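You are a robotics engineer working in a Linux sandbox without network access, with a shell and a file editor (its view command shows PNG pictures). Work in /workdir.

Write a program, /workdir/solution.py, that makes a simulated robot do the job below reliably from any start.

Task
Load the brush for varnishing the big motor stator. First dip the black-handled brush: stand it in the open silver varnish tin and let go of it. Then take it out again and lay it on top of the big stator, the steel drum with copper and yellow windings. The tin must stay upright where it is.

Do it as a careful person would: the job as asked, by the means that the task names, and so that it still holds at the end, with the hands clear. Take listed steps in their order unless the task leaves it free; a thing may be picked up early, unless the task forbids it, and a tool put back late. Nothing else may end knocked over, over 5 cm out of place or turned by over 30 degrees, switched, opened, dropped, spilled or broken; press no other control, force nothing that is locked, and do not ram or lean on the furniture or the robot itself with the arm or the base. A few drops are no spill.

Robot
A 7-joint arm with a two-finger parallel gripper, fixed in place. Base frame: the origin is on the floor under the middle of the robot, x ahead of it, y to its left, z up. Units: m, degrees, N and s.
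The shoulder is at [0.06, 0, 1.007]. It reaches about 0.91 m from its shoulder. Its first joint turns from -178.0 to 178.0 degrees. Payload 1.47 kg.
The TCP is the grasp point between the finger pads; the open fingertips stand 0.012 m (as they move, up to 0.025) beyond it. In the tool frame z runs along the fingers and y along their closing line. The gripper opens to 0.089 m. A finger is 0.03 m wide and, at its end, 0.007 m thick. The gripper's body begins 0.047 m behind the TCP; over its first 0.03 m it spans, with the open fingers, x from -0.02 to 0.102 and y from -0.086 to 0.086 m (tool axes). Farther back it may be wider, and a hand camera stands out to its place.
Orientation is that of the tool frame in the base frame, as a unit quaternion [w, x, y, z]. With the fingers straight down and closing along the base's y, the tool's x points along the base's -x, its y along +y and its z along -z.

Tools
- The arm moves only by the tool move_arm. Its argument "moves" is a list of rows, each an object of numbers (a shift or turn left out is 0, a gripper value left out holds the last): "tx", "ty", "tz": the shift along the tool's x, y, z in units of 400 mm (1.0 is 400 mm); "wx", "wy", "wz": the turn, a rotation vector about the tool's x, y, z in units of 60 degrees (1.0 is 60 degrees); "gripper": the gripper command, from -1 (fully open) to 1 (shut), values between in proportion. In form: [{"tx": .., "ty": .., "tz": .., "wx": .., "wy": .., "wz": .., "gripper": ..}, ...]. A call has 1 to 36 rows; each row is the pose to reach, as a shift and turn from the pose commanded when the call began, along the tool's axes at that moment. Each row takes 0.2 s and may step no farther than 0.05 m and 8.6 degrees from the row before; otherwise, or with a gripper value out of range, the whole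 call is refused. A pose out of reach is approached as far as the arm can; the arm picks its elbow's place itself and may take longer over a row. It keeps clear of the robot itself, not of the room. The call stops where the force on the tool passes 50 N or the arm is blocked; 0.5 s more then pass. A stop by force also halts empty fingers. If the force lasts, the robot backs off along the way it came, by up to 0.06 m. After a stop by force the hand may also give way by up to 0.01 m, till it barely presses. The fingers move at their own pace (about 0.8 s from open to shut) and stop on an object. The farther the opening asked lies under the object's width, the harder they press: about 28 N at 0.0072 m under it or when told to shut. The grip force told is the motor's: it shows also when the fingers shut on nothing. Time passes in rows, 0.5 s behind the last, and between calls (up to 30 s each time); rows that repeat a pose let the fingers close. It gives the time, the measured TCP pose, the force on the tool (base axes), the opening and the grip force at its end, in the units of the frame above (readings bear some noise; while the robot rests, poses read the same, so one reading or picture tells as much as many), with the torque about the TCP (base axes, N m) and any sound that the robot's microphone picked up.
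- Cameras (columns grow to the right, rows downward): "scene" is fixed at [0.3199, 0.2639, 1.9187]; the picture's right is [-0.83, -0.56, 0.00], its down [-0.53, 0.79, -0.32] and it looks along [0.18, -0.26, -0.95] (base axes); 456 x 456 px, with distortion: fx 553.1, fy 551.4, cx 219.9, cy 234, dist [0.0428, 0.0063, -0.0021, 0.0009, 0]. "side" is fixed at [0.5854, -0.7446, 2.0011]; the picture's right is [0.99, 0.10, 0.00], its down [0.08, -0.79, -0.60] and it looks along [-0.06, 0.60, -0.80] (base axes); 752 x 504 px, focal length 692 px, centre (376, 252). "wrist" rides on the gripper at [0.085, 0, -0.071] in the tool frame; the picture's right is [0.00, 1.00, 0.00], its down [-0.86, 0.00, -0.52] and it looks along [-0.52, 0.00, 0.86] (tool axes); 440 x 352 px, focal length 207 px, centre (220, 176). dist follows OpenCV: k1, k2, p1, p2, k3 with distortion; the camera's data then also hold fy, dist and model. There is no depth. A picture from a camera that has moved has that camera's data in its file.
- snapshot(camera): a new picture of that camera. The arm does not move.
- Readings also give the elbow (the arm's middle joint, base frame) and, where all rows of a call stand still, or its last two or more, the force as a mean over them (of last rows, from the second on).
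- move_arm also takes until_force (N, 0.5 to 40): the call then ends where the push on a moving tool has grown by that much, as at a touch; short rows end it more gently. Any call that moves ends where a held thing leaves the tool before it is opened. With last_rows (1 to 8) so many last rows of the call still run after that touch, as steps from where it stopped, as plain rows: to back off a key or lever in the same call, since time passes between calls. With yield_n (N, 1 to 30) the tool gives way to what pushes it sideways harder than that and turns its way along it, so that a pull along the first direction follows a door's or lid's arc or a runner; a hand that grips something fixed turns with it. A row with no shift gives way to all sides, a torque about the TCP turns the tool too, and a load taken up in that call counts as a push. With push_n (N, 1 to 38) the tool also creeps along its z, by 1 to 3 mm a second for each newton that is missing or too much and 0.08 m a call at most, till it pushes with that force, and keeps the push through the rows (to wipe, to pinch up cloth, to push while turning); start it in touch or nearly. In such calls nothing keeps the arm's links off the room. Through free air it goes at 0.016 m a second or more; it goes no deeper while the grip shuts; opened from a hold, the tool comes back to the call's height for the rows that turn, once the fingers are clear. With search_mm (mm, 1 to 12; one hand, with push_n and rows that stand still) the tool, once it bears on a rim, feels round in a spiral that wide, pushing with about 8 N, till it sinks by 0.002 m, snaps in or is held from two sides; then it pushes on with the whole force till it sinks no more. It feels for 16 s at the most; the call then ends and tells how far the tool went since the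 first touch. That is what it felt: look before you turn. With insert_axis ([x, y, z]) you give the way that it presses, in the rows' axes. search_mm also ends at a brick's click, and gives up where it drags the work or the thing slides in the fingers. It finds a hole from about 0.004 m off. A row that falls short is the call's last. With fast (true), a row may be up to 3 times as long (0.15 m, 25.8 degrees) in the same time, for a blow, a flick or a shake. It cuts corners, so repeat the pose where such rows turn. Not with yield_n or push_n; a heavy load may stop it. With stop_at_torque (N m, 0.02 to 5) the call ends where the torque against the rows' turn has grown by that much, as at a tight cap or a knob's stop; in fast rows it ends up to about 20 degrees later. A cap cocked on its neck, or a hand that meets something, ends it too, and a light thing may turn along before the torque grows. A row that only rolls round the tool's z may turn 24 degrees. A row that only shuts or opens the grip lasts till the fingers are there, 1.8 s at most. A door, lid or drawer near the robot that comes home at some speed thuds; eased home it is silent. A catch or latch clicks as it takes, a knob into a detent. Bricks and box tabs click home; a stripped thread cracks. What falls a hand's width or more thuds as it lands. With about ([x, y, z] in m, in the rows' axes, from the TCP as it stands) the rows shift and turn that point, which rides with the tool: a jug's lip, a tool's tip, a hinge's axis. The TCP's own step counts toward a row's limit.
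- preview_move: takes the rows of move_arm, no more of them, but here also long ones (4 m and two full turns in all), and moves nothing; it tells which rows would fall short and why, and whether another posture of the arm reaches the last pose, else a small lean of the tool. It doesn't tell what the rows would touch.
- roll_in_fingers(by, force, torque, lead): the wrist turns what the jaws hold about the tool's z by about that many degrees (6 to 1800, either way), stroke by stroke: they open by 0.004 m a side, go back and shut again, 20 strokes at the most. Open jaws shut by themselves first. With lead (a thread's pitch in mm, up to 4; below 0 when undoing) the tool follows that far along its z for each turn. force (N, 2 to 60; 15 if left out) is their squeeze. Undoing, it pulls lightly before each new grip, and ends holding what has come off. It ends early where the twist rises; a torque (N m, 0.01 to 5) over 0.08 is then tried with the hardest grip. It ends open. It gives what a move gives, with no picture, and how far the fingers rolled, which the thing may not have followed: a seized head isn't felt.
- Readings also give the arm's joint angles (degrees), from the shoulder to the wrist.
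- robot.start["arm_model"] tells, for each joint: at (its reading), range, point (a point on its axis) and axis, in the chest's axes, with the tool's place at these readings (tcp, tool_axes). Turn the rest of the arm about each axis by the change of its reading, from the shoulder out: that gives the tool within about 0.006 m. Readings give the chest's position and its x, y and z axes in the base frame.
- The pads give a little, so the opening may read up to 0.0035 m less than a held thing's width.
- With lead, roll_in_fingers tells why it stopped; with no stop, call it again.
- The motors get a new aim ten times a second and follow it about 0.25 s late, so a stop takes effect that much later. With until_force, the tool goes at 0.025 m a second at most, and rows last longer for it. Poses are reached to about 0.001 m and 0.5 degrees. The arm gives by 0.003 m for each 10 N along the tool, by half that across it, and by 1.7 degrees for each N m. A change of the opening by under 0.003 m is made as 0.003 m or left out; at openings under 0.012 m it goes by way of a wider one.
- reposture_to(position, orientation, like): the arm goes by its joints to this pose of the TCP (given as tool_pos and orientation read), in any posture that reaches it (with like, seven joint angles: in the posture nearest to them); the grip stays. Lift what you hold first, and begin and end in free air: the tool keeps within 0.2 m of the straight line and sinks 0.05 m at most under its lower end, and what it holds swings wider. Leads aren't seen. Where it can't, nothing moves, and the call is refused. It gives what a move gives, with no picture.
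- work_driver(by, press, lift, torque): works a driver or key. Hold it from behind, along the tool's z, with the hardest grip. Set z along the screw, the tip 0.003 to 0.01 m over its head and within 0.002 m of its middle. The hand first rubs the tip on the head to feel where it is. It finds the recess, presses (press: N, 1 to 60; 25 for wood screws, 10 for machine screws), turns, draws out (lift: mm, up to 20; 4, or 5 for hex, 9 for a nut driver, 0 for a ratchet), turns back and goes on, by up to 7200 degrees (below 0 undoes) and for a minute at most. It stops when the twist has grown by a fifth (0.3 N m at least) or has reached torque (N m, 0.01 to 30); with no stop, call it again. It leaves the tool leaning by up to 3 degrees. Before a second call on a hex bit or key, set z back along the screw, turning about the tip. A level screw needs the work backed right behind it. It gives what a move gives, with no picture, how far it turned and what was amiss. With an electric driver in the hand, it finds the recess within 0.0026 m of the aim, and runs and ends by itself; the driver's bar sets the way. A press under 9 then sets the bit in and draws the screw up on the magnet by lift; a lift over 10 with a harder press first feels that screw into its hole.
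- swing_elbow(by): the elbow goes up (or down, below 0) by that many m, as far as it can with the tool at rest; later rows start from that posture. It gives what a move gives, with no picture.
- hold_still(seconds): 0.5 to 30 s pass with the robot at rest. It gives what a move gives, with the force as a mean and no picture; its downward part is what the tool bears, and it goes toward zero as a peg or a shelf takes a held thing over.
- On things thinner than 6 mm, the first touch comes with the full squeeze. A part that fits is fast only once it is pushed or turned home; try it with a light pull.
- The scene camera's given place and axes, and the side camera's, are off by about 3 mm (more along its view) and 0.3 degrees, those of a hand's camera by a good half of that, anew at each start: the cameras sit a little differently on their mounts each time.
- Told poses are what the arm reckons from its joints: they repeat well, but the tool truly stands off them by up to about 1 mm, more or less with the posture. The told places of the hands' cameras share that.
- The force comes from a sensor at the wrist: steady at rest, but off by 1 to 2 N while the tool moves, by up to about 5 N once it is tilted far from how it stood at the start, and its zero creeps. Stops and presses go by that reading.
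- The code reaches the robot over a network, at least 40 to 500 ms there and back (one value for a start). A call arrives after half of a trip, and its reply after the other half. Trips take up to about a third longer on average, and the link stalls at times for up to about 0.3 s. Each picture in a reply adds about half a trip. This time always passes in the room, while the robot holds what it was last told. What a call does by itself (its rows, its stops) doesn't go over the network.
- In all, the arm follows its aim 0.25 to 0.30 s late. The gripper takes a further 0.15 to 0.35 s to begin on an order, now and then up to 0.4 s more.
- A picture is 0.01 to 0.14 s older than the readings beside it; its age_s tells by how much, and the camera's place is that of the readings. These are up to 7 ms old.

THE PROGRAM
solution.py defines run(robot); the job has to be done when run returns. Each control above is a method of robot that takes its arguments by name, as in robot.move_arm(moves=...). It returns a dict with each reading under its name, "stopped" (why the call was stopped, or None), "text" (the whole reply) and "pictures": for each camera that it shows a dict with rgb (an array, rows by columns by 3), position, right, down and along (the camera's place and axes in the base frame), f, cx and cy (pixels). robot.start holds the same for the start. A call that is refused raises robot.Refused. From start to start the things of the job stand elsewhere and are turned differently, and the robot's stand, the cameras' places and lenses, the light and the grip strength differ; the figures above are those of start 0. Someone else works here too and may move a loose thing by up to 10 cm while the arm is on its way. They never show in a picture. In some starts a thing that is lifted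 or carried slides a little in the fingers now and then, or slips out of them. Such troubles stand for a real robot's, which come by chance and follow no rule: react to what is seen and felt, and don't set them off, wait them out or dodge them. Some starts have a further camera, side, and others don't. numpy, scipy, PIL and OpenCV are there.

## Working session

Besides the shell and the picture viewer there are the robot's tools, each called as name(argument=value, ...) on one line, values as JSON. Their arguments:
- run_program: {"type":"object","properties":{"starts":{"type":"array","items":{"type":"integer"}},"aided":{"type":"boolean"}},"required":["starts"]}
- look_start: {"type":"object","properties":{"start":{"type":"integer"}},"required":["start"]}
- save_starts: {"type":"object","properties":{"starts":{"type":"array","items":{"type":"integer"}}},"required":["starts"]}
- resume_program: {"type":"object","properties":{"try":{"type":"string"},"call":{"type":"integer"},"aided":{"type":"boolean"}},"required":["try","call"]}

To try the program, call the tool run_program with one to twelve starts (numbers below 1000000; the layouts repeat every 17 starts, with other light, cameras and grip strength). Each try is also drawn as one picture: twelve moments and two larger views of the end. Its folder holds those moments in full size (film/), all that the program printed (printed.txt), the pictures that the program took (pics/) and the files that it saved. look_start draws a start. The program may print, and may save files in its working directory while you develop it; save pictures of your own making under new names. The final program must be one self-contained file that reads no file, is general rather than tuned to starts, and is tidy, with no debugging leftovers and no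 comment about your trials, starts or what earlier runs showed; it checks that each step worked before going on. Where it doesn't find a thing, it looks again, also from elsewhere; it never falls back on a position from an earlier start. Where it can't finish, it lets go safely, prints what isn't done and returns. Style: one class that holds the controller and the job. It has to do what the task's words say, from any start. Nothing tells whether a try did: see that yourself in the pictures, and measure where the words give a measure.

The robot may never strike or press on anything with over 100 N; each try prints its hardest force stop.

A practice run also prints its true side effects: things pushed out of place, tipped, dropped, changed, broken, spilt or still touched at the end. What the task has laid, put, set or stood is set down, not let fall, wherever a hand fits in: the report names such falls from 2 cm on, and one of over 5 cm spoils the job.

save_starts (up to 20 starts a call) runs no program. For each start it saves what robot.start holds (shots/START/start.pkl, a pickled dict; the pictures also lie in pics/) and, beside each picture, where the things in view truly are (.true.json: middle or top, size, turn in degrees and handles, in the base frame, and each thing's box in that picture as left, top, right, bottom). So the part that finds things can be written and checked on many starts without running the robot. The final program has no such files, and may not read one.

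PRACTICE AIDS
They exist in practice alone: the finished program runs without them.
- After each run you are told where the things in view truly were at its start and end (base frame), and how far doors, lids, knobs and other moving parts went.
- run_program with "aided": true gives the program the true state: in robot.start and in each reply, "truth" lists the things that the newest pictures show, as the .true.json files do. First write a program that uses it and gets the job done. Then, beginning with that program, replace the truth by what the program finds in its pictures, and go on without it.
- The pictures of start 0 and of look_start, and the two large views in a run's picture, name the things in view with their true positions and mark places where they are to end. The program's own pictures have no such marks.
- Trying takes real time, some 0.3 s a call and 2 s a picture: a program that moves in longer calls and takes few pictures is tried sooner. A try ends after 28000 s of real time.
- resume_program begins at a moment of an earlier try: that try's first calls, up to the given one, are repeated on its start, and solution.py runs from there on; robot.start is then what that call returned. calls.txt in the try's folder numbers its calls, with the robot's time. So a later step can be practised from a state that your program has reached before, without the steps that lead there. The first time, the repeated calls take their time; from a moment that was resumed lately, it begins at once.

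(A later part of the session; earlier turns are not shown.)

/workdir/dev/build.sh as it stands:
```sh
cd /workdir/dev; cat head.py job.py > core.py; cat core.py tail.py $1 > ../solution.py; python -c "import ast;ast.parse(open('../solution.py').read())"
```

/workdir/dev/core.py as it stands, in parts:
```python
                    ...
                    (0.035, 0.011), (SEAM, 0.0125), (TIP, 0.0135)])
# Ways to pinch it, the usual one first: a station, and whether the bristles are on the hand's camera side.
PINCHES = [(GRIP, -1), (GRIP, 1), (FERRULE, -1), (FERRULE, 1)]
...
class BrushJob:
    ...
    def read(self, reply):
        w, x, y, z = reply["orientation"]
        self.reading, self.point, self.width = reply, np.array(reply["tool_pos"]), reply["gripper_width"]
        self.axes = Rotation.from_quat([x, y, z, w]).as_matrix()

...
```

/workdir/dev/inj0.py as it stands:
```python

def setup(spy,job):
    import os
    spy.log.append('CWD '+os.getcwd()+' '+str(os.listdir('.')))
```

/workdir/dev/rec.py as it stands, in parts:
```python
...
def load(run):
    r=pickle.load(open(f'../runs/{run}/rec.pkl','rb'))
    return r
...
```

```bash
cd /workdir/runs; cut -c1-220 019_start20015/log.txt | head -90
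```

```text
0  start t 0.0 p [0.335 0.202 1.269] tilt 0 w 0.0889 ez 1.30 j7 -142 | brush [ 0.555 -0.227  0.856] y-58.0 t4 rel [-220. -430.  412.]
PRINT SC20 L6
      find_round: stator_score [0.5597 0.0095 1.034 ] 0.92
      find_round: tin_score [0.4175 0.2488 0.98  ] 0.70
      find_lying: 0.61 [ 0.551 -0.219  0.856] -57 ; 0.25 [0.73  0.169 0.856] -142
      find_lying: 0.22 [ 0.671 -0.027  1.04 ] 174 ; 0.20 [ 0.519 -0.094  1.04 ] 98
      find_lying: 0.13 [0.401 0.193 0.986] -74 ; 0.13 [0.413 0.201 0.986] -28
4 fetch_brush/confirm_lying/travel move_ t 9.4 p [0.468 0.094 1.21 ] tilt 0 w 0.0416 ez 1.30 j7 -143 | brush [ 0.555 -0.227  0.856] y-58.0 t4 rel [-203. -266.  352.]
5 fetch_brush/confirm_lying/travel move_ t 12.1 p [ 0.556 -0.113  1.144] tilt 0 w 0.0416 ez 1.29 j7 -151 | brush [ 0.555 -0.227  0.856] y-58.0 t4 rel [-81. -79. 289.]
6 fetch_brush/confirm_lying/travel move_ t 14.0 p [ 0.555 -0.227  1.114] tilt 0 w 0.0416 ez 1.27 j7 -156 | brush [ 0.555 -0.227  0.856] y-58.0 t4 rel [  0.  -1. 258.]
      find_lying: 0.55 [ 0.554 -0.226  0.856] -58 ; 0.21 [ 0.647 -0.266  0.856] -165
      find_lying: 0.05 [ 0.633 -0.113  1.04 ] -141 ; 0.04 [ 0.654 -0.111  1.04 ] -167
8 fetch_brush/pick_up/travel move_ t 18.2 p [ 0.527 -0.182  1.088] tilt 1 w 0.0416 ez 1.29 j7 -146 | brush [ 0.555 -0.227  0.856] y-58.0 t4 rel [-51.  -1. 232.]
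9 fetch_brush/pick_up/feel move_ t 25.8 p [ 0.526 -0.183  0.921] tilt 0 w 0.0416 ez 1.29 j7 -150 | brush [ 0.555 -0.227  0.856] y-58.0 t4 rel [-53.   1.  65.]
      find_lying: 0.70 [ 0.557 -0.229  0.856] -58 ; 0.16 [ 0.551 -0.211  0.856] 111
      find_lying: 
11 fetch_brush/pick_up/feel move_ t 29.5 p [ 0.53  -0.187  0.898] tilt 0 w 0.0416 ez 1.28 j7 -151 | brush [ 0.555 -0.227  0.856] y-58.0 t4 rel [-48.  -0.  42.]
12 fetch_brush/pick_up/feel move_ t 31.6 p [ 0.529 -0.187  0.877] tilt 0 w 0.0416 ez 1.28 j7 -154 | brush [ 0.555 -0.227  0.856] y-58.0 t4 rel [-48.   0.  21.] STOP stopped in row 3: the force on the tool changed by as m
13 fetch_brush/pick_up move_ t 32.8 p [ 0.528 -0.187  0.879] tilt 0 w 0.0416 ez 1.28 j7 -153 | brush [ 0.555 -0.227  0.856] y-58.0 t4 rel [-48.   1.  23.]
14 fetch_brush/pick_up move_ t 34.3 p [ 0.528 -0.187  0.879] tilt 0 w 0.0227 ez 1.28 j7 -153 | brush [ 0.555 -0.227  0.856] y-58.0 t4 rel [-48.   1.  23.]
15 fetch_brush/pick_up/feel move_ t 35.8 p [ 0.528 -0.187  0.875] tilt 0 w 0.0224 ez 1.28 j7 -153 | brush [ 0.555 -0.227  0.856] y-58.0 t4 rel [-48.   1.  19.] STOP stopped in row 1: the force on the tool changed by as m
16 fetch_brush/pick_up move_ t 37.3 p [ 0.528 -0.187  0.875] tilt 0 w 0.0199 ez 1.28 j7 -153 | brush [ 0.555 -0.227  0.856] y-57.0 t4 rel [-48.   1.  19.]
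17 fetch_brush/pick_up move_ t 38.5 p [ 0.528 -0.187  0.875] tilt 0 w 0.0199 ez 1.28 j7 -153 | brush [ 0.555 -0.227  0.856] y-57.0 t4 rel [-48.   1.  19.]
18 fetch_brush/pick_up move_ t 39.8 p [ 0.528 -0.187  0.905] tilt 0 w 0.0199 ez 1.28 j7 -151 | brush [ 0.554 -0.227  0.886] y-57.0 t4 rel [-48.   0.  19.] est [-51.   0.  19.] 0.1
19 stand_in_tin/travel move_ t 42.5 p [ 0.541 -0.123  1.09 ] tilt 0 w 0.0199 ez 1.30 j7 -116 | brush [ 0.549 -0.17   1.07 ] y-80.0 t4 rel [-48.   1.  20.] est [-51.   0.  19.] 0.1
      find_pitch: 0.0 True
PRINT <loosen>
21 stand_in_tin/travel move_ t 45.3 p [ 0.54  -0.123  1.089] tilt 0 w 0.0 ez 1.30 j7 -115 | brush [ 0.53  -0.158  0.859] y-70.0 t4 rel [-33. -15. 231.] est [-51.   0.  19.] 0.1
22 stand_in_tin/travel move_ t 48.0 p [0.538 0.02  1.09 ] tilt 0 w 0.0 ez 1.30 j7 -44 | brush [ 0.53  -0.158  0.859] y-70.0 t4 rel [-133.  117.  232.] est [-51.   0.  19.] 0.1
PRINT Setback: the brush slipped out of the fingers.
      find_lying: 0.25 [0.73  0.169 0.856] -142 ; 0.23 [ 0.805 -0.074  0.856] 118
      find_lying: 0.22 [0.624 0.035 1.04 ] 55 ; 0.22 [0.613 0.082 1.04 ] -26
      find_lying: 0.19 [0.344 0.292 0.986] -31 ; 0.13 [0.409 0.2   0.986] -31
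      find_lying: 0.83 [ 0.53  -0.161  0.856] -69 ; 0.33 [0.008 0.344 0.856] -122
      find_lying: 0.18 [0.594 0.12  1.04 ] -77 ; 0.18 [0.52 0.13 1.04] -58
      find_lying: 0.39 [0.353 0.212 0.986] 25 ; 0.35 [0.379 0.308 0.986] -60
25 fetch_brush/confirm_lying/travel move_ t 57.3 p [ 0.542 -0.117  1.106] tilt 0 w 0.0416 ez 1.29 j7 -109 | brush [ 0.53  -0.158  0.859] y-70.0 t4 rel [-42. -14. 246.]
26 fetch_brush/confirm_lying/travel move_ t 59.0 p [ 0.533 -0.169  1.115] tilt 0 w 0.0416 ez 1.29 j7 -134 | brush [ 0.53  -0.158  0.859] y-70.0 t4 rel [ 12.   1. 256.]
      find_lying: 0.76 [ 0.53  -0.158  0.856] -70 ; 0.26 [ 0.522 -0.132  0.856] 107
      find_lying: 0.24 [ 0.604 -0.105  1.04 ] 113 ; 0.24 [ 0.639 -0.115  1.04 ] 124
28 fetch_brush/pick_up/travel move_ t 64.0 p [ 0.518 -0.133  1.098] tilt 40 w 0.0416 ez 1.26 j7 -151 | brush [ 0.53  -0.158  0.859] y-70.0 t4 rel [-170.  -43.  164.]
29 fetch_brush/pick_up/travel move_ t 65.5 p [ 0.51  -0.12   1.098] tilt 55 w 0.0416 ez 1.25 j7 -152 | brush [ 0.53  -0.158  0.859] y-70.0 t4 rel [-212.  -56.  103.]
30 fetch_brush/pick_up/feel move_ t 73.5 p [ 0.51  -0.119  0.921] tilt 56 w 0.0416 ez 1.22 j7 -169 | brush [ 0.53  -0.158  0.859] y-70.0 t4 rel [-75. -11.   1.]
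32 fetch_brush/pick_up/feel move_ t 76.0 p [ 0.511 -0.12   0.899] tilt 56 w 0.0416 ez 1.21 j7 -171 | brush [ 0.53  -0.158  0.859] y-70.0 t4 rel [-57.  -5. -10.]
33 fetch_brush/pick_up/feel move_ t 78.0 p [ 0.511 -0.121  0.882] tilt 56 w 0.0416 ez 1.21 j7 -172 | brush [ 0.53  -0.158  0.859] y-70.0 t4 rel [-44.  -1. -20.] STOP stopped in row 3: the force on the tool changed by as 
34 fetch_brush/pick_up move_ t 79.1 p [ 0.509 -0.121  0.883] tilt 55 w 0.0416 ez 1.21 j7 -172 | brush [ 0.53  -0.158  0.859] y-70.0 t4 rel [-45.   1. -19.]
35 fetch_brush/pick_up move_ t 80.6 p [ 0.51  -0.121  0.883] tilt 55 w 0.0227 ez 1.21 j7 -172 | brush [ 0.53  -0.158  0.859] y-70.0 t4 rel [-45.   0. -19.]
36 fetch_brush/pick_up/feel move_ t 82.1 p [ 0.509 -0.122  0.882] tilt 55 w 0.0227 ez 1.21 j7 -172 | brush [ 0.529 -0.158  0.859] y-70.0 t4 rel [-43.   0. -19.] STOP stopped in row 2: the force on the tool changed by as 
37 fetch_brush/pick_up move_ t 83.8 p [ 0.507 -0.122  0.88 ] tilt 55 w 0.0185 ez 1.21 j7 -172 | brush [ 0.528 -0.16   0.859] y-69.0 t9 rel [-44.   1. -22.]
38 fetch_brush/pick_up move_ t 85.0 p [ 0.507 -0.122  0.88 ] tilt 55 w 0.0185 ez 1.21 j7 -172 | brush [ 0.528 -0.16   0.859] y-69.0 t9 rel [-43.   1. -22.]
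39 fetch_brush/pick_up move_ t 86.3 p [ 0.509 -0.121  0.911] tilt 55 w 0.0185 ez 1.22 j7 -170 | brush [ 0.53  -0.158  0.89 ] y-69.0 t9 rel [-43.   1. -21.] est [-46.   0. -18.] -53.9
40 fetch_brush/pick_up move_ t 87.4 p [ 0.507 -0.121  0.911] tilt 55 w 0.0185 ez 1.22 j7 -170 | brush [ 0.528 -0.159  0.889] y-69.0 t10 rel [-44.   1. -21.] est [-46.   0. -18.] -53.9
41 put_back/travel move_ t 90.1 p [ 0.526 -0.17   1.095] tilt 47 w 0.0185 ez 1.19 j7 -152 | brush [ 0.551 -0.207  1.078] y-61.0 t16 rel [-43.   1. -21.] est [-46.   0. -18.] -53.9
42 put_back/travel swing t 91.6 p [ 0.526 -0.17   1.095] tilt 47 w 0.0185 ez 1.19 j7 -149 | brush [ 0.551 -0.207  1.078] y-61.0 t16 rel [-44.   1. -21.] est [-46.   0. -18.] -53.9 {'out of reach, approached as far as the
43 put_back/travel move_ t 93.1 p [ 0.532 -0.191  1.098] tilt 37 w 0.0178 ez 1.21 j7 -158 | brush [ 0.56  -0.229  1.09 ] y-59.0 t21 rel [-43.   0. -21.] est [-46.   0. -18.] -53.9
44 put_back/feel move_ t 103.2 p [ 0.531 -0.19   0.88 ] tilt 53 w 0.0178 ez 1.11 j7 -159 | brush [ 0.555 -0.226  0.859] y-57.0 t26 rel [-42.   1. -22.] est [-46.   0. -18.] -53.9 STOP stopped in row 23: the force on the 
45 put_back move_ t 104.3 p [ 0.531 -0.19   0.881] tilt 53 w 0.0178 ez 1.11 j7 -159 | brush [ 0.555 -0.226  0.86 ] y-57.0 t26 rel [-42.   0. -22.] est [-46.   0. -18.] -53.9
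46 put_back move_ t 106.1 p [ 0.531 -0.19   0.881] tilt 53 w 0.0416 ez 1.11 j7 -158 | brush [ 0.553 -0.227  0.856] y-59.0 t4 rel [-45.  -2. -20.]
47 put_back move_ t 107.6 p [ 0.531 -0.19   0.92 ] tilt 53 w 0.0416 ez 1.13 j7 -157 | brush [ 0.553 -0.227  0.856] y-59.0 t4 rel [-78.  -3.   5.]
      find_lying: 0.25 [0.73  0.169 0.856] -142 ; 0.22 [ 0.805 -0.074  0.856] 118
      find_lying: 0.20 [ 0.642 -0.092  1.04 ] 97 ; 0.19 [ 0.668 -0.043  1.04 ] 161
      find_lying: 0.19 [0.343 0.292 0.986] -31 ; 0.13 [0.393 0.184 0.986] -82
      find_lying: 0.29 [ 0.561 -0.225  0.856] -66 ; 0.28 [0.008 0.344 0.856] -122
      find_lying: 0.19 [ 0.463 -0.075  1.04 ] 34 ; 0.18 [0.601 0.114 1.04 ] -74
      find_lying: 0.35 [0.353 0.212 0.986] 25 ; 0.33 [0.382 0.31  0.986] -59
50 fetch_brush/views/travel move_ t 117.6 p [ 0.532 -0.194  1.098] tilt 36 w 0.0416 ez 1.21 j7 -137 | brush [ 0.553 -0.227  0.856] y-59.0 t4 rel [-172.   12.  173.]
51 fetch_brush/views/travel move_ t 120.4 p [ 0.537 -0.2    1.103] tilt 30 w 0.0416 ez 1.21 j7 -95 | brush [ 0.553 -0.227  0.856] y-59.0 t4 rel [-96. 116. 199.]
52 fetch_brush/views/travel move_ t 123.1 p [ 0.538 -0.208  1.101] tilt 25 w 0.0416 ez 1.22 j7 -52 | brush [ 0.553 -0.227  0.856] y-59.0 t4 rel [ 21. 124. 212.]
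53 fetch_brush/views/travel swing t 124.7 p [ 0.538 -0.208  1.101] tilt 25 w 0.0416 ez 1.22 j7 -49 | brush [ 0.553 -0.227  0.856] y-59.0 t4 rel [ 21. 124. 212.] {'out of reach, approached as far as the arm can': 'row 1'}
54 fetch_brush/views/travel move_ t 127.6 p [ 0.541 -0.217  1.097] tilt 20 w 0.0416 ez 1.22 j7 -7 | brush [ 0.553 -0.227  0.856] y-59.0 t4 rel [ 87.  45. 221.]
55 fetch_brush/views/travel move_ t 130.3 p [ 0.544 -0.225  1.092] tilt 12 w 0.0416 ez 1.25 j7 35 | brush [ 0.553 -0.227  0.856] y-59.0 t4 rel [ 50. -18. 230.]
56 fetch_brush/views/travel move_ t 133.1 p [ 0.547 -0.232  1.107] tilt 2 w 0.0416 ez 1.27 j7 79 | brush [ 0.553 -0.227  0.856] y-59.0 t4 rel [ -1. -10. 251.]
57 fetch_brush/views/travel move_ t 134.7 p [ 0.548 -0.234  1.114] tilt 0 w 0.0416 ez 1.27 j7 89 | brush [ 0.553 -0.227  0.856] y-59.0 t4 rel [-10.   1. 257.]
      find_lying: 0.83 [ 0.551 -0.227  0.856] -58 ; 0.20 [0.771 0.1   0.856] -114
      find_lying: 0.25 [ 0.452 -0.001  1.04 ] 107 ; 0.21 [ 0.624 -0.107  1.04 ] -108
      find_lying: 0.04 [0.416 0.171 0.986] -75 ; 0.02 [0.404 0.167 0.986] 96
59 fetch_brush/confirm_lying/travel move_ t 140.4 p [ 0.549 -0.235  1.114] tilt 0 w 0.0416 ez 1.27 j7 44 | brush [ 0.553 -0.227  0.856] y-59.0 t4 rel [ -8.  -5. 258.]
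60 fetch_brush/confirm_lying/travel move_ t 143.2 p [ 0.552 -0.234  1.114] tilt 0 w 0.0416 ez 1.27 j7 -7 | brush [ 0.553 -0.227  0.856] y-59.0 t4 rel [ -1.  -8. 258.]
61 fetch_brush/confirm_lying/travel move_ t 145.9 p [ 0.553 -0.235  1.114] tilt 0 w 0.0416 ez 1.27 j7 -58 | brush [ 0.553 -0.227  0.856] y-59.0 t4 rel [  2.  -7. 258.]
62 fetch_brush/confirm_lying/travel move_ t 148.7 p [ 0.555 -0.235  1.114] tilt 0 w 0.0416 ez 1.27 j7 -110 | brush [ 0.553 -0.227  0.856] y-59.0 t4 rel [  8.  -2. 258.]
63 fetch_brush/confirm_lying/travel move_ t 151.2 p [ 0.556 -0.234  1.114] tilt 0 w 0.0416 ez 1.27 j7 -151 | brush [ 0.553 -0.227  0.856] y-59.0 t4 rel [  6.   2. 258.]
      find_lying: 0.53 [ 0.552 -0.225  0.856] -58 ; 0.20 [ 0.644 -0.268  0.856] -165
      find_lying: 0.04 [ 0.634 -0.116  1.04 ] -141 ; 0.02 [ 0.585 -0.108  1.04 ] -75
65 fetch_brush/pick_up/travel move_ t 155.5 p [ 0.526 -0.182  1.088] tilt 0 w 0.0416 ez 1.30 j7 -144 | brush [ 0.553 -0.227  0.856] y-59.0 t4 rel [-51.  -1. 232.]
66 fetch_brush/pick_up/feel move_ t 163.0 p [ 0.524 -0.181  0.922] tilt 0 w 0.0416 ez 1.29 j7 -145 | brush [ 0.553 -0.227  0.856] y-59.0 t4 rel [-54.   0.  66.]
      find_lying: 0.70 [ 0.555 -0.23   0.856] -59 ; 0.16 [ 0.554 -0.209  0.856] 106
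      find_lying: 
68 fetch_brush/pick_up/feel move_ t 166.8 p [ 0.529 -0.187  0.897] tilt 0 w 0.0416 ez 1.28 j7 -146 | brush [ 0.553 -0.227  0.856] y-59.0 t4 rel [-47.  -1.  41.]
69 fetch_brush/pick_up/feel move_ t 168.9 p [ 0.528 -0.186  0.877] tilt 0 w 0.0416 ez 1.28 j7 -147 | brush [ 0.553 -0.227  0.856] y-59.0 t4 rel [-48.  -0.  21.] STOP stopped in row 3: the force on the tool changed by as 
70 fetch_brush/pick_up move_ t 170.1 p [ 0.528 -0.188  0.879] tilt 0 w 0.0416 ez 1.28 j7 -147 | brush [ 0.553 -0.227  0.856] y-59.0 t4 rel [-47.   1.  23.]
```

```bash
cd /workdir; python - <<'E'
import pickle,glob,json,numpy as np
cp=set(); ax=[]; z=[]
for f in sorted(glob.glob('shots/*/start.pkl')):
    s=pickle.load(open(f,'rb'))
    cp.add(tuple(s['chest position'])); ax.append(np.abs(np.array(s['chest axes'])-np.eye(3)).max())
print(len(ax),cp,max(ax))
print(s['arm_model'].keys() if isinstance(s['arm_model'],dict) else s['arm_model'])
for f in sorted(glob.glob('shots/*/pics/*scene.true.json'))[:60]:
    t=json.load(open(f))
    t=t if isinstance(t,list) else t.get('things',t)
    z.append(tuple((x['name'][:14],(x.get('top') or x.get('centre'))[2]) for x in t if x['name'] in('varnish brush','varnish tin','large motor stator')))
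import collections; print(collections.Counter(z))
E
```

```text
57 {(0.0001, -0.0001, 1.0071), (-0.0001, 0.0001, 1.007), (0.0001, -0.0001, 1.007), (0.0, -0.0, 1.0072), (-0.0002, -0.0, 1.007), (0.0003, -0.0001, 1.0069), (0.0001, -0.0, 1.0068), (-0.0001, -0.0, 1.0071), (-0.0001, -0.0, 1.007), (-0.0001, -0.0002, 1.0068), (0.0, 0.0, 1.0071), (0.0, 0.0, 1.007), (0.0002, -0.0002, 1.0069), (0.0001, 0.0002, 1.0069), (-0.0, -0.0001, 1.0071), (0.0002, -0.0001, 1.0072), (-0.0001, 0.0, 1.0069), (0.0001, 0.0001, 1.007), (-0.0, -0.0001, 1.007), (-0.0001, 0.0001, 1.0068), (0.0001, 0.0, 1.0072), (-0.0001, -0.0001, 1.007), (-0.0, -0.0, 1.0069), (0.0, 0.0003, 1.0071), (0.0002, -0.0001, 1.0071), (0.0, -0.0001, 1.0069), (-0.0, 0.0002, 1.007), (0.0001, -0.0, 1.0071), (0.0002, 0.0, 1.0069), (0.0001, 0.0, 1.007), (0.0, -0.0, 1.0068), (0.0, 0.0001, 1.0071), (0.0002, -0.0003, 1.0072), (-0.0001, -0.0002, 1.007), (-0.0002, 0.0001, 1.007), (0.0002, 0.0001, 1.0072), (0.0, -0.0001, 1.0068), (0.0, 0.0001, 1.007), (0.0002, -0.0001, 1.0069), (-0.0, -0.0002, 1.007), (0.0002, -0.0, 1.0068)} 0.0004
dict_keys(['at', 'range', 'point', 'axis', 'slides', 'tcp', 'tool_axes'])
Counter({(('varnish brush', 0.856), ('large motor st', 0.944), ('varnish tin', 0.915)): 42, (('varnish brush', 0.856), ('large motor st', 0.944)): 8, (('varnish brush', 0.856), ('varnish tin', 0.854), ('large motor st', 0.944)): 7})
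```

```bash
cd /workdir/dev; python - <<'E'
s=open('head.py').read()
old="# Ways to pinch it, the usual one first: a station, and whether the bristles are on the hand's camera side."
new="# Ways to pinch it, the usual one first: a station, and 1 if the bristles are on the hand's camera side, else -1."
assert old in s
open('head.py','w').write(s.replace(old,new))
E
bash build.sh inj0.py; cp core.py ../solution.py; cd ..; wc -l solution.py; awk 'length>120' solution.py; grep -n "open(\|import \|truth" solution.py
```

```text
887 solution.py
7:import cv2
8:import numpy as np
9:from scipy.spatial.transform import Rotation
```

run_program(starts=[200,201,202,203,204,205,206,207,208])

```text
start 200: the program ran to its end; ended at 96 s after 67 calls; force stops 0; side effects: none; picture: runs/020_start200/film.png
truly, at the start (base frame, m): varnish brush middle [0.507, -0.13, 0.856], turned -52.0 degrees; large motor stator middle [0.599, 0.044, 0.944], turned -38.0 degrees; varnish tin middle [0.351, 0.162, 0.915], turned -134.0 degrees; wire lacing hook middle [0.305, 0.315, 0.855], turned -149.0 degrees; small screwdriver middle [0.242, 0.327, 0.86], turned -133.0 degrees; fibre slot drift middle [0.355, 0.369, 0.853], turned 2.0 degrees
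truly, at the end (base frame, m): varnish brush middle [0.599, 0.044, 1.04], turned 55.0 degrees; large motor stator middle [0.599, 0.044, 0.944], turned -38.0 degrees; varnish brush bristles middle [0.653, 0.121, 1.041], turned to -0.1 degrees (shut -40.0, open 40.0); cardboard sheet middle [0.621, 0.066, 0.852], turned -52.0 degrees; blue wire offcut middle [0.747, -0.058, 0.855], turned -169.0 degrees; blue wire offcut middle [0.731, -0.084, 0.853], turned 174.0 degrees; blue wire offcut middle [0.739, -0.11, 0.851], turned 137.0 degrees; varnish tin middle [0.351, 0.162, 0.915], turned -134.0 degrees; small red pliers handle middle [0.847, -0.064, 0.855], turned to 0.0 degrees (shut 0.0, open 32.0); steel pin punch middle [0.816, 0.238, 0.855], turned 38.0 degrees; small red pliers middle [0.86, -0.055, 0.855], turned 101.0 degrees; wooden stirring stick middle [0.865, 0.192, 0.854], turned 28.0 degrees; spliced lead middle [0.728, 0.333, 0.853], turned -33.0 degrees; tangled copper wad middle [0.966, 0.063, 0.899], turned -84.0 degrees
truly, parts that move: varnish brush bristles turns from -40 (shut) to 40 (open) degrees: 0.2 at the start, -1 to 0.3 on the way, -0.1 at the end; combination pliers handle turns from 0 (shut) to 32 (open) degrees: -0 at the start, -0 to -0 on the way, -0 at the end; small red pliers handle turns from 0 (shut) to 32 (open) degrees: 0 at the start, 0 to 0 on the way, 0 at the end; diagonal pliers handle turns from 0 (shut) to 32 (open) degrees: 0 at the start, 0 to 0 on the way, 0 at the end; lighter button slides from 0 (shut) to 4 (open) mm: -0 at the start, -0 to -0 on the way, -0 at the end
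Done: the brush was stood in the tin and now lies on the stator.

start 201: the program ran to its end; ended at 93 s after 67 calls; force stops 0; side effects: none; picture: runs/020_start201/film.png
truly, at the start (base frame, m): varnish brush middle [0.519, -0.216, 0.856], turned -50.0 degrees; large motor stator middle [0.564, 0.009, 0.944], turned -38.0 degrees; varnish tin middle [0.388, 0.221, 0.915], turned 128.0 degrees; wire lacing hook middle [0.27, 0.28, 0.855], turned -149.0 degrees; small screwdriver middle [0.206, 0.291, 0.86], turned -133.0 degrees; fibre slot drift middle [0.319, 0.334, 0.853], turned 2.0 degrees; wooden tamping stick middle [0.2, 0.329, 0.861], turned -127.0 degrees; gas lighter middle [0.17, 0.357, 0.855], turned -133.0 degrees
truly, at the end (base frame, m): varnish brush middle [0.563, 0.006, 1.04], turned 51.0 degrees; large motor stator middle [0.564, 0.009, 0.944], turned -38.0 degrees; varnish brush bristles middle [0.623, 0.079, 1.04], turned to 0.2 degrees (shut -40.0, open 40.0); cardboard sheet middle [0.585, 0.031, 0.852], turned -52.0 degrees; blue wire offcut middle [0.712, -0.094, 0.855], turned -169.0 degrees; blue wire offcut middle [0.695, -0.12, 0.853], turned 174.0 degrees; varnish tin middle [0.388, 0.221, 0.915], turned 128.0 degrees; blue wire offcut middle [0.703, -0.146, 0.851], turned 137.0 degrees; small red pliers handle middle [0.811, -0.099, 0.855], turned to 0.0 degrees (shut 0.0, open 32.0); steel pin punch middle [0.781, 0.202, 0.855], turned 38.0 degrees; small red pliers middle [0.825, -0.09, 0.855], turned 101.0 degrees; wooden stirring stick middle [0.83, 0.157, 0.854], turned 28.0 degrees; spliced lead middle [0.693, 0.297, 0.853], turned -33.0 degrees; tangled copper wad middle [0.93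, 0.027, 0.899], turned -84.0 degrees
truly, parts that move: varnish brush bristles turns from -40 (shut) to 40 (open) degrees: 0.2 at the start, -2.8 to 0.3 on the way, 0.2 at the end; small red pliers handle turns from 0 (shut) to 32 (open) degrees: 0 at the start, 0 to 0 on the way, 0 at the end; combination pliers handle turns from 0 (shut) to 32 (open) degrees: -0 at the start, -0 to -0 on the way, -0 at the end; lighter button slides from 0 (shut) to 4 (open) mm: -0 at the start, -0 to -0 on the way, -0 at the end; diagonal pliers handle turns from 0 (shut) to 32 (open) degrees: 0 at the start, 0 to 0 on the way, 0 at the end
Done: the brush was stood in the tin and now lies on the stator.

start 202: the program ran to its end; ended at 111 s after 70 calls; force stops 0; side effects: none; picture: runs/020_start202/film.png
truly, at the start (base frame, m): varnish brush middle [0.611, -0.296, 0.856], turned 127.0 degrees; large motor stator middle [0.599, -0.027, 0.944], turned -38.0 degrees; varnish tin middle [0.495, 0.276, 0.915], turned -44.0 degrees; wire lacing hook middle [0.305, 0.245, 0.855], turned -149.0 degrees; small screwdriver middle [0.242, 0.256, 0.86], turned -133.0 degrees; fibre slot drift middle [0.355, 0.298, 0.853], turned 2.0 degrees; wooden tamping stick middle [0.235, 0.294, 0.861], turned -127.0 degrees; lighter button middle [0.185, 0.29, 0.855], slid to -0.0 (shut 0.0, open 0.004); gas lighter middle [0.206, 0.321, 0.855], turned -133.0 degrees
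truly, at the end (base frame, m): varnish brush middle [0.599, -0.028, 1.04], turned 48.0 degrees; large motor stator middle [0.599, -0.027, 0.944], turned -38.0 degrees; varnish brush bristles middle [0.662, 0.041, 1.04], turned to 0.1 degrees (shut -40.0, open 40.0); cardboard sheet middle [0.621, -0.004, 0.852], turned -52.0 degrees; blue wire offcut middle [0.747, -0.129, 0.855], turned -169.0 degrees; blue wire offcut middle [0.731, -0.155, 0.853], turned 174.0 degrees; blue wire offcut middle [0.739, -0.181, 0.851], turned 137.0 degrees; varnish tin middle [0.495, 0.276, 0.915], turned -44.0 degrees; small red pliers handle middle [0.847, -0.135, 0.855], turned to 0.0 degrees (shut 0.0, open 32.0); steel pin punch middle [0.816, 0.167, 0.855], turned 38.0 degrees; small red pliers middle [0.86, -0.125, 0.855], turned 101.0 degrees; wooden stirring stick middle [0.865, 0.121, 0.854], turned 28.0 degrees; spliced lead middle [0.728, 0.262, 0.853], turned -33.0 degrees; tangled copper wad middle [0.966, -0.008, 0.899], turned -84.0 degrees
truly, parts that move: lighter button slides from 0 (shut) to 4 (open) mm: -0 at the start, -0 to -0 on the way, -0 at the end; varnish brush bristles turns from -40 (shut) to 40 (open) degrees: 0.2 at the start, -1.5 to 0.3 on the way, 0.1 at the end; small red pliers handle turns from 0 (shut) to 32 (open) degrees: 0 at the start, 0 to 0 on the way, 0 at the end; combination pliers handle turns from 0 (shut) to 32 (open) degrees: -0 at the start, -0 to -0 on the way, -0 at the end; small steel pliers handle turns from 0 (shut) to 32 (open) degrees: -0 at the start, -0 to -0 on the way, -0 at the end
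Done: the brush was stood in the tin and now lies on the stator.

start 203: the program ran to its end; ended at 113 s after 71 calls; force stops 0; side effects: none; picture: runs/020_start203/film.png
truly, at the start (base frame, m): varnish brush middle [0.659, -0.211, 0.856], turned 39.0 degrees; large motor stator middle [0.599, 0.044, 0.944], turned -38.0 degrees; varnish tin middle [0.366, 0.183, 0.915], turned 103.0 degrees; small screwdriver middle [0.242, 0.327, 0.86], turned -133.0 degrees; wire lacing hook middle [0.305, 0.315, 0.855], turned -149.0 degrees; fibre slot drift middle [0.355, 0.369, 0.853], turned 2.0 degrees; wooden tamping stick middle [0.235, 0.365, 0.861], turned -127.0 degrees; gas lighter middle [0.206, 0.392, 0.855], turned -133.0 degrees; lighter button middle [0.185, 0.361, 0.855], slid to -0.0 (shut 0.0, open 0.004); lacing twine roll middle [0.283, 0.522, 0.877], turned -71.0 degrees; diagonal pliers middle [0.082, 0.407, 0.857], turned 61.0 degrees; wooden dowel middle [0.377, 0.577, 0.863], turned -15.0 degrees; long nail middle [0.164, 0.528, 0.854], turned -33.0 degrees
truly, at the end (base frame, m): varnish brush middle [0.602, 0.043, 1.04], turned 56.0 degrees; large motor stator middle [0.599, 0.044, 0.944], turned -38.0 degrees; varnish brush bristles middle [0.654, 0.12, 1.041], turned to -0.1 degrees (shut -40.0, open 40.0); cardboard sheet middle [0.621, 0.066, 0.852], turned -52.0 degrees; blue wire offcut middle [0.747, -0.058, 0.855], turned -169.0 degrees; blue wire offcut middle [0.731, -0.084, 0.853], turned 175.0 degrees; blue wire offcut middle [0.739, -0.11, 0.851], turned 137.0 degrees; varnish tin middle [0.366, 0.183, 0.915], turned 103.0 degrees; small red pliers handle middle [0.847, -0.064, 0.855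], turned to 0.0 degrees (shut 0.0, open 32.0); steel pin punch middle [0.816, 0.238, 0.855], turned 38.0 degrees; small red pliers middle [0.86, -0.055, 0.855], turned 101.0 degrees; wooden stirring stick middle [0.865, 0.192, 0.854], turned 28.0 degrees; spliced lead middle [0.728, 0.333, 0.853], turned -33.0 degrees; tangled copper wad middle [0.966, 0.063, 0.899], turned -84.0 degrees
truly, parts that move: lighter button slides from 0 (shut) to 4 (open) mm: -0 at the start, -0 to -0 on the way, -0 at the end; varnish brush bristles turns from -40 (shut) to 40 (open) degrees: 0.2 at the start, -1.2 to 0.3 on the way, -0.1 at the end; small red pliers handle turns from 0 (shut) to 32 (open) degrees: 0 at the start, 0 to 0 on the way, 0 at the end; combination pliers handle turns from 0 (shut) to 32 (open) degrees: -0 at the start, -0 to -0 on the way, -0 at the end; diagonal pliers handle turns from 0 (shut) to 32 (open) degrees: 0 at the start, 0 to 0 on the way, 0 at the end
Done: the brush was stood in the tin and now lies on the stator.

start 204: the program ran to its end; ended at 103 s after 68 calls; force stops 0; side effects: none; picture: runs/020_start204/film.png
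truly, at the start (base frame, m): varnish brush middle [0.61, -0.207, 0.856], turned -7.0 degrees; varnish tin top [0.277, 0.187, 0.854], turned -113.0 degrees; large motor stator middle [0.564, 0.079, 0.944], turned -38.0 degrees
truly, at the end (base frame, m): varnish brush middle [0.561, 0.079, 1.04], turned 58.0 degrees; varnish tin top [0.277, 0.187, 0.854], turned -113.0 degrees; large motor stator middle [0.564, 0.079, 0.944], turned -38.0 degrees; varnish brush bristles middle [0.61, 0.159, 1.04], turned to 0.1 degrees (shut -40.0, open 40.0); cardboard sheet middle [0.585, 0.102, 0.852], turned -52.0 degrees; blue wire offcut middle [0.712, -0.023, 0.855], turned -169.0 degrees; blue wire offcut middle [0.695, -0.049, 0.853], turned 175.0 degrees; blue wire offcut middle [0.703, -0.075, 0.851], turned 137.0 degrees; varnish tin middle [0.277, 0.187, 0.915], turned -113.0 degrees; steel pin punch middle [0.781, 0.273, 0.855], turned 38.0 degrees; small red pliers handle middle [0.811, -0.029, 0.855], turned to 0.0 degrees (shut 0.0, open 32.0); small red pliers middle [0.825, -0.019, 0.855], turned 101.0 degrees; wooden stirring stick middle [0.83, 0.227, 0.854], turned 28.0 degrees; spliced lead middle [0.693, 0.368, 0.853], turned -33.0 degrees
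truly, parts that move: varnish brush bristles turns from -40 (shut) to 40 (open) degrees: 0.2 at the start, 0.1 to 0.3 on the way, 0.1 at the end; combination pliers handle turns from 0 (shut) to 32 (open) degrees: -0 at the start, -0 to -0 on the way, -0 at the end; small red pliers handle turns from 0 (shut) to 32 (open) degrees: 0 at the start, 0 to 0 on the way, 0 at the end; small steel pliers handle turns from 0 (shut) to 32 (open) degrees: -0 at the start, -0 to -0 on the way, -0 at the end; diagonal pliers handle turns from 0 (shut) to 32 (open) degrees: 0 at the start, 0 to 0 on the way, 0 at the end; lighter button slides from 0 (shut) to 4 (open) mm: -0 at the start, -0 to -0 on the way, -0 at the end
Done: the brush was stood in the tin and now lies on the stator.

start 205: the program ran to its end; ended at 94 s after 67 calls; force stops 0; side effects: none; picture: runs/020_start205/film.png
truly, at the start (base frame, m): varnish brush middle [0.668, -0.244, 0.856], turned 23.0 degrees; large motor stator middle [0.599, 0.044, 0.944], turned -38.0 degrees; varnish tin middle [0.314, 0.149, 0.915], turned -120.0 degrees
truly, at the end (base frame, m): varnish brush middle [0.596, 0.045, 1.04], turned 54.0 degrees; varnish tin top [0.314, 0.149, 0.854], turned -120.0 degrees; large motor stator middle [0.599, 0.044, 0.944], turned -38.0 degrees; varnish brush bristles middle [0.651, 0.121, 1.04], turned to 0.0 degrees (shut -40.0, open 40.0); cardboard sheet middle [0.621, 0.066, 0.852], turned -52.0 degrees; blue wire offcut middle [0.747, -0.058, 0.855], turned -169.0 degrees; blue wire offcut middle [0.731, -0.084, 0.853], turned 175.0 degrees; blue wire offcut middle [0.739, -0.11, 0.851], turned 137.0 degrees; varnish tin middle [0.314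, 0.149, 0.915], turned -120.0 degrees; small red pliers handle middle [0.847, -0.064, 0.855], turned to 0.0 degrees (shut 0.0, open 32.0); steel pin punch middle [0.816, 0.238, 0.855], turned 38.0 degrees; small red pliers middle [0.86, -0.055, 0.855], turned 101.0 degrees; wooden stirring stick middle [0.865, 0.192, 0.854], turned 28.0 degrees; spliced lead middle [0.728, 0.333, 0.853], turned -33.0 degrees
truly, parts that move: varnish brush bristles turns from -40 (shut) to 40 (open) degrees: 0.2 at the start, -1.3 to 0.3 on the way, 0 at the end; combination pliers handle turns from 0 (shut) to 32 (open) degrees: -0 at the start, -0 to -0 on the way, -0 at the end; small red pliers handle turns from 0 (shut) to 32 (open) degrees: 0 at the start, 0 to 0 on the way, 0 at the end; diagonal pliers handle turns from 0 (shut) to 32 (open) degrees: 0 at the start, 0 to 0 on the way, 0 at the end; lighter button slides from 0 (shut) to 4 (open) mm: -0 at the start, -0 to -0 on the way, -0 at the end
Done: the brush was stood in the tin and now lies on the stator.

start 206: the program ran to its end; ended at 105 s after 68 calls; force stops 0; side effects: none; picture: runs/020_start206/film.png
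truly, at the start (base frame, m): varnish brush middle [0.606, -0.252, 0.856], turned 47.0 degrees; large motor stator middle [0.528, 0.044, 0.944], turned -38.0 degrees; varnish tin middle [0.284, 0.163, 0.915], turned 128.0 degrees; cardboard sheet middle [0.55, 0.066, 0.852], turned -52.0 degrees; blue wire offcut middle [0.66, -0.084, 0.853], turned 175.0 degrees
truly, at the end (base frame, m): varnish brush middle [0.528, 0.04, 1.04], turned 56.0 degrees; large motor stator middle [0.528, 0.044, 0.944], turned -38.0 degrees; varnish brush bristles middle [0.581, 0.117, 1.04], turned to 0.2 degrees (shut -40.0, open 40.0); cardboard sheet middle [0.55, 0.066, 0.852], turned -52.0 degrees; blue wire offcut middle [0.676, -0.058, 0.855], turned -169.0 degrees; blue wire offcut middle [0.66, -0.084, 0.853], turned 174.0 degrees; blue wire offcut middle [0.668, -0.11, 0.851], turned 137.0 degrees; varnish tin middle [0.284, 0.163, 0.915], turned 128.0 degrees; small red pliers handle middle [0.776, -0.064, 0.855], turned to 0.0 degrees (shut 0.0, open 32.0); steel pin punch middle [0.746, 0.238, 0.855], turned 38.0 degrees; small red pliers middle [0.79, -0.055, 0.855], turned 101.0 degrees; wooden stirring stick middle [0.795, 0.192, 0.854], turned 28.0 degrees; spliced lead middle [0.657, 0.333, 0.853], turned -33.0 degrees; tangled copper wad middle [0.895, 0.063, 0.899], turned -84.0 degrees
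truly, parts that move: varnish brush bristles turns from -40 (shut) to 40 (open) degrees: 0.2 at the start, -1.4 to 0.3 on the way, 0.2 at the end; combination pliers handle turns from 0 (shut) to 32 (open) degrees: -0 at the start, -0 to -0 on the way, -0 at the end; small red pliers handle turns from 0 (shut) to 32 (open) degrees: 0 at the start, 0 to 0 on the way, 0 at the end; small steel pliers handle turns from 0 (shut) to 32 (open) degrees: -0 at the start, -0 to -0 on the way, -0 at the end; diagonal pliers handle turns from 0 (shut) to 32 (open) degrees: 0 at the start, 0 to 0 on the way, 0 at the end; lighter button slides from 0 (shut) to 4 (open) mm: -0 at the start, -0 to -0 on the way, -0 at the end
Done: the brush was stood in the tin and now lies on the stator.

start 207: the program ran to its end; ended at 110 s after 69 calls; force stops 0; side effects: none; picture: runs/020_start207/film.png
truly, at the start (base frame, m): varnish brush middle [0.651, -0.193, 0.856], turned 119.0 degrees; large motor stator middle [0.634, 0.079, 0.944], turned -38.0 degrees; varnish tin middle [0.332, 0.167, 0.915], turned 98.0 degrees; wire lacing hook middle [0.341, 0.351, 0.855], turned -149.0 degrees; wooden tamping stick middle [0.271, 0.4, 0.861], turned -127.0 degrees; small screwdriver middle [0.277, 0.362, 0.86], turned -133.0 degrees; gas lighter middle [0.241, 0.427, 0.855], turned -133.0 degrees; fibre slot drift middle [0.39, 0.404, 0.853], turned 2.0 degrees; diagonal pliers middle [0.117, 0.442, 0.857], turned 61.0 degrees
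truly, at the end (base frame, m): varnish brush middle [0.639, 0.08, 1.04], turned 56.0 degrees; varnish tin top [0.332, 0.167, 0.854], turned 98.0 degrees; large motor stator middle [0.634, 0.079, 0.944], turned -38.0 degrees; varnish brush bristles middle [0.691, 0.158, 1.041], turned to -0.1 degrees (shut -40.0, open 40.0); cardboard sheet middle [0.656, 0.101, 0.852], turned -52.0 degrees; blue wire offcut middle [0.782, -0.023, 0.855], turned -169.0 degrees; blue wire offcut middle [0.766, -0.049, 0.853], turned 174.0 degrees; blue wire offcut middle [0.774, -0.075, 0.851], turned 137.0 degrees; varnish tin middle [0.332, 0.167, 0.915], turned 98.0 degrees; small red pliers handle middle [0.882, -0.029, 0.855], turned to 0.0 degrees (shut 0.0, open 32.0); steel pin punch middle [0.852, 0.273, 0.855], turned 38.0 degrees; small red pliers middle [0.896, -0.02, 0.855], turned 101.0 degrees; wooden stirring stick middle [0.901, 0.227, 0.854], turned 28.0 degrees; spliced lead middle [0.764, 0.368, 0.853], turned -33.0 degrees
truly, parts that move: varnish brush bristles turns from -40 (shut) to 40 (open) degrees: 0.2 at the start, -1 to 0.3 on the way, -0.1 at the end; small red pliers handle turns from 0 (shut) to 32 (open) degrees: 0 at the start, 0 to 0 on the way, 0 at the end; combination pliers handle turns from 0 (shut) to 32 (open) degrees: -0 at the start, -0 to -0 on the way, -0 at the end; small steel pliers handle turns from 0 (shut) to 32 (open) degrees: -0 at the start, -0 to -0 on the way, -0 at the end; diagonal pliers handle turns from 0 (shut) to 32 (open) degrees: 0 at the start, 0 to 0 on the way, 0 at the end; lighter button slides from 0 (shut) to 4 (open) mm: -0 at the start, -0 to -0 on the way, -0 at the end
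Done: the brush was stood in the tin and now lies on the stator.

start 208: the program ran to its end; ended at 107 s after 69 calls; force stops 0; side effects: none; picture: runs/020_start208/film.png
truly, at the start (base frame, m): varnish brush middle [0.678, 0.319, 0.856], turned -176.0 degrees; large motor stator middle [0.442, 0.504, 0.944], turned 7.0 degrees
truly, at the end (base frame, m): varnish brush middle [0.443, 0.51, 1.04], turned 103.0 degrees; large motor stator middle [0.443, 0.505, 0.944], turned 7.0 degrees; varnish brush bristles middle [0.423, 0.602, 1.041], turned to -0.1 degrees (shut -40.0, open 40.0); cardboard sheet middle [0.442, 0.536, 0.852], turned -7.0 degrees; blue wire offcut middle [0.62, 0.537, 0.855], turned -124.0 degrees; blue wire offcut middle [0.626, 0.507, 0.853], turned -141.0 degrees; blue wire offcut middle [0.651, 0.494, 0.851], turned -178.0 degrees; varnish tin middle [0.171, 0.337, 0.915], turned 91.0 degrees; small red pliers handle middle [0.694, 0.603, 0.855], turned to 0.0 degrees (shut 0.0, open 32.0); steel pin punch middle [0.459, 0.795, 0.855], turned 83.0 degrees; small red pliers middle [0.697, 0.62, 0.855], turned 146.0 degrees; spliced lead middle [0.33, 0.8, 0.853], turned 12.0 degrees; wooden stirring stick middle [0.526, 0.797, 0.854], turned 73.0 degrees
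truly, parts that move: varnish brush bristles turns from -40 (shut) to 40 (open) degrees: 0.2 at the start, -2 to 0.3 on the way, -0.1 at the end; combination pliers handle turns from 0 (shut) to 32 (open) degrees: -0 at the start, -0 to -0 on the way, -0 at the end; small red pliers handle turns from 0 (shut) to 32 (open) degrees: 0 at the start, 0 to 0 on the way, 0 at the end; small steel pliers handle turns from 0 (shut) to 32 (open) degrees: -0 at the start, -0 to -0 on the way, -0 at the end; diagonal pliers handle turns from 0 (shut) to 32 (open) degrees: 0 at the start, 0 to 0 on the way, 0 at the end; lighter button slides from 0 (shut) to 4 (open) mm: -0 at the start, -0 to -0 on the way, -0 at the end
Done: the brush was stood in the tin and now lies on the stator.
```

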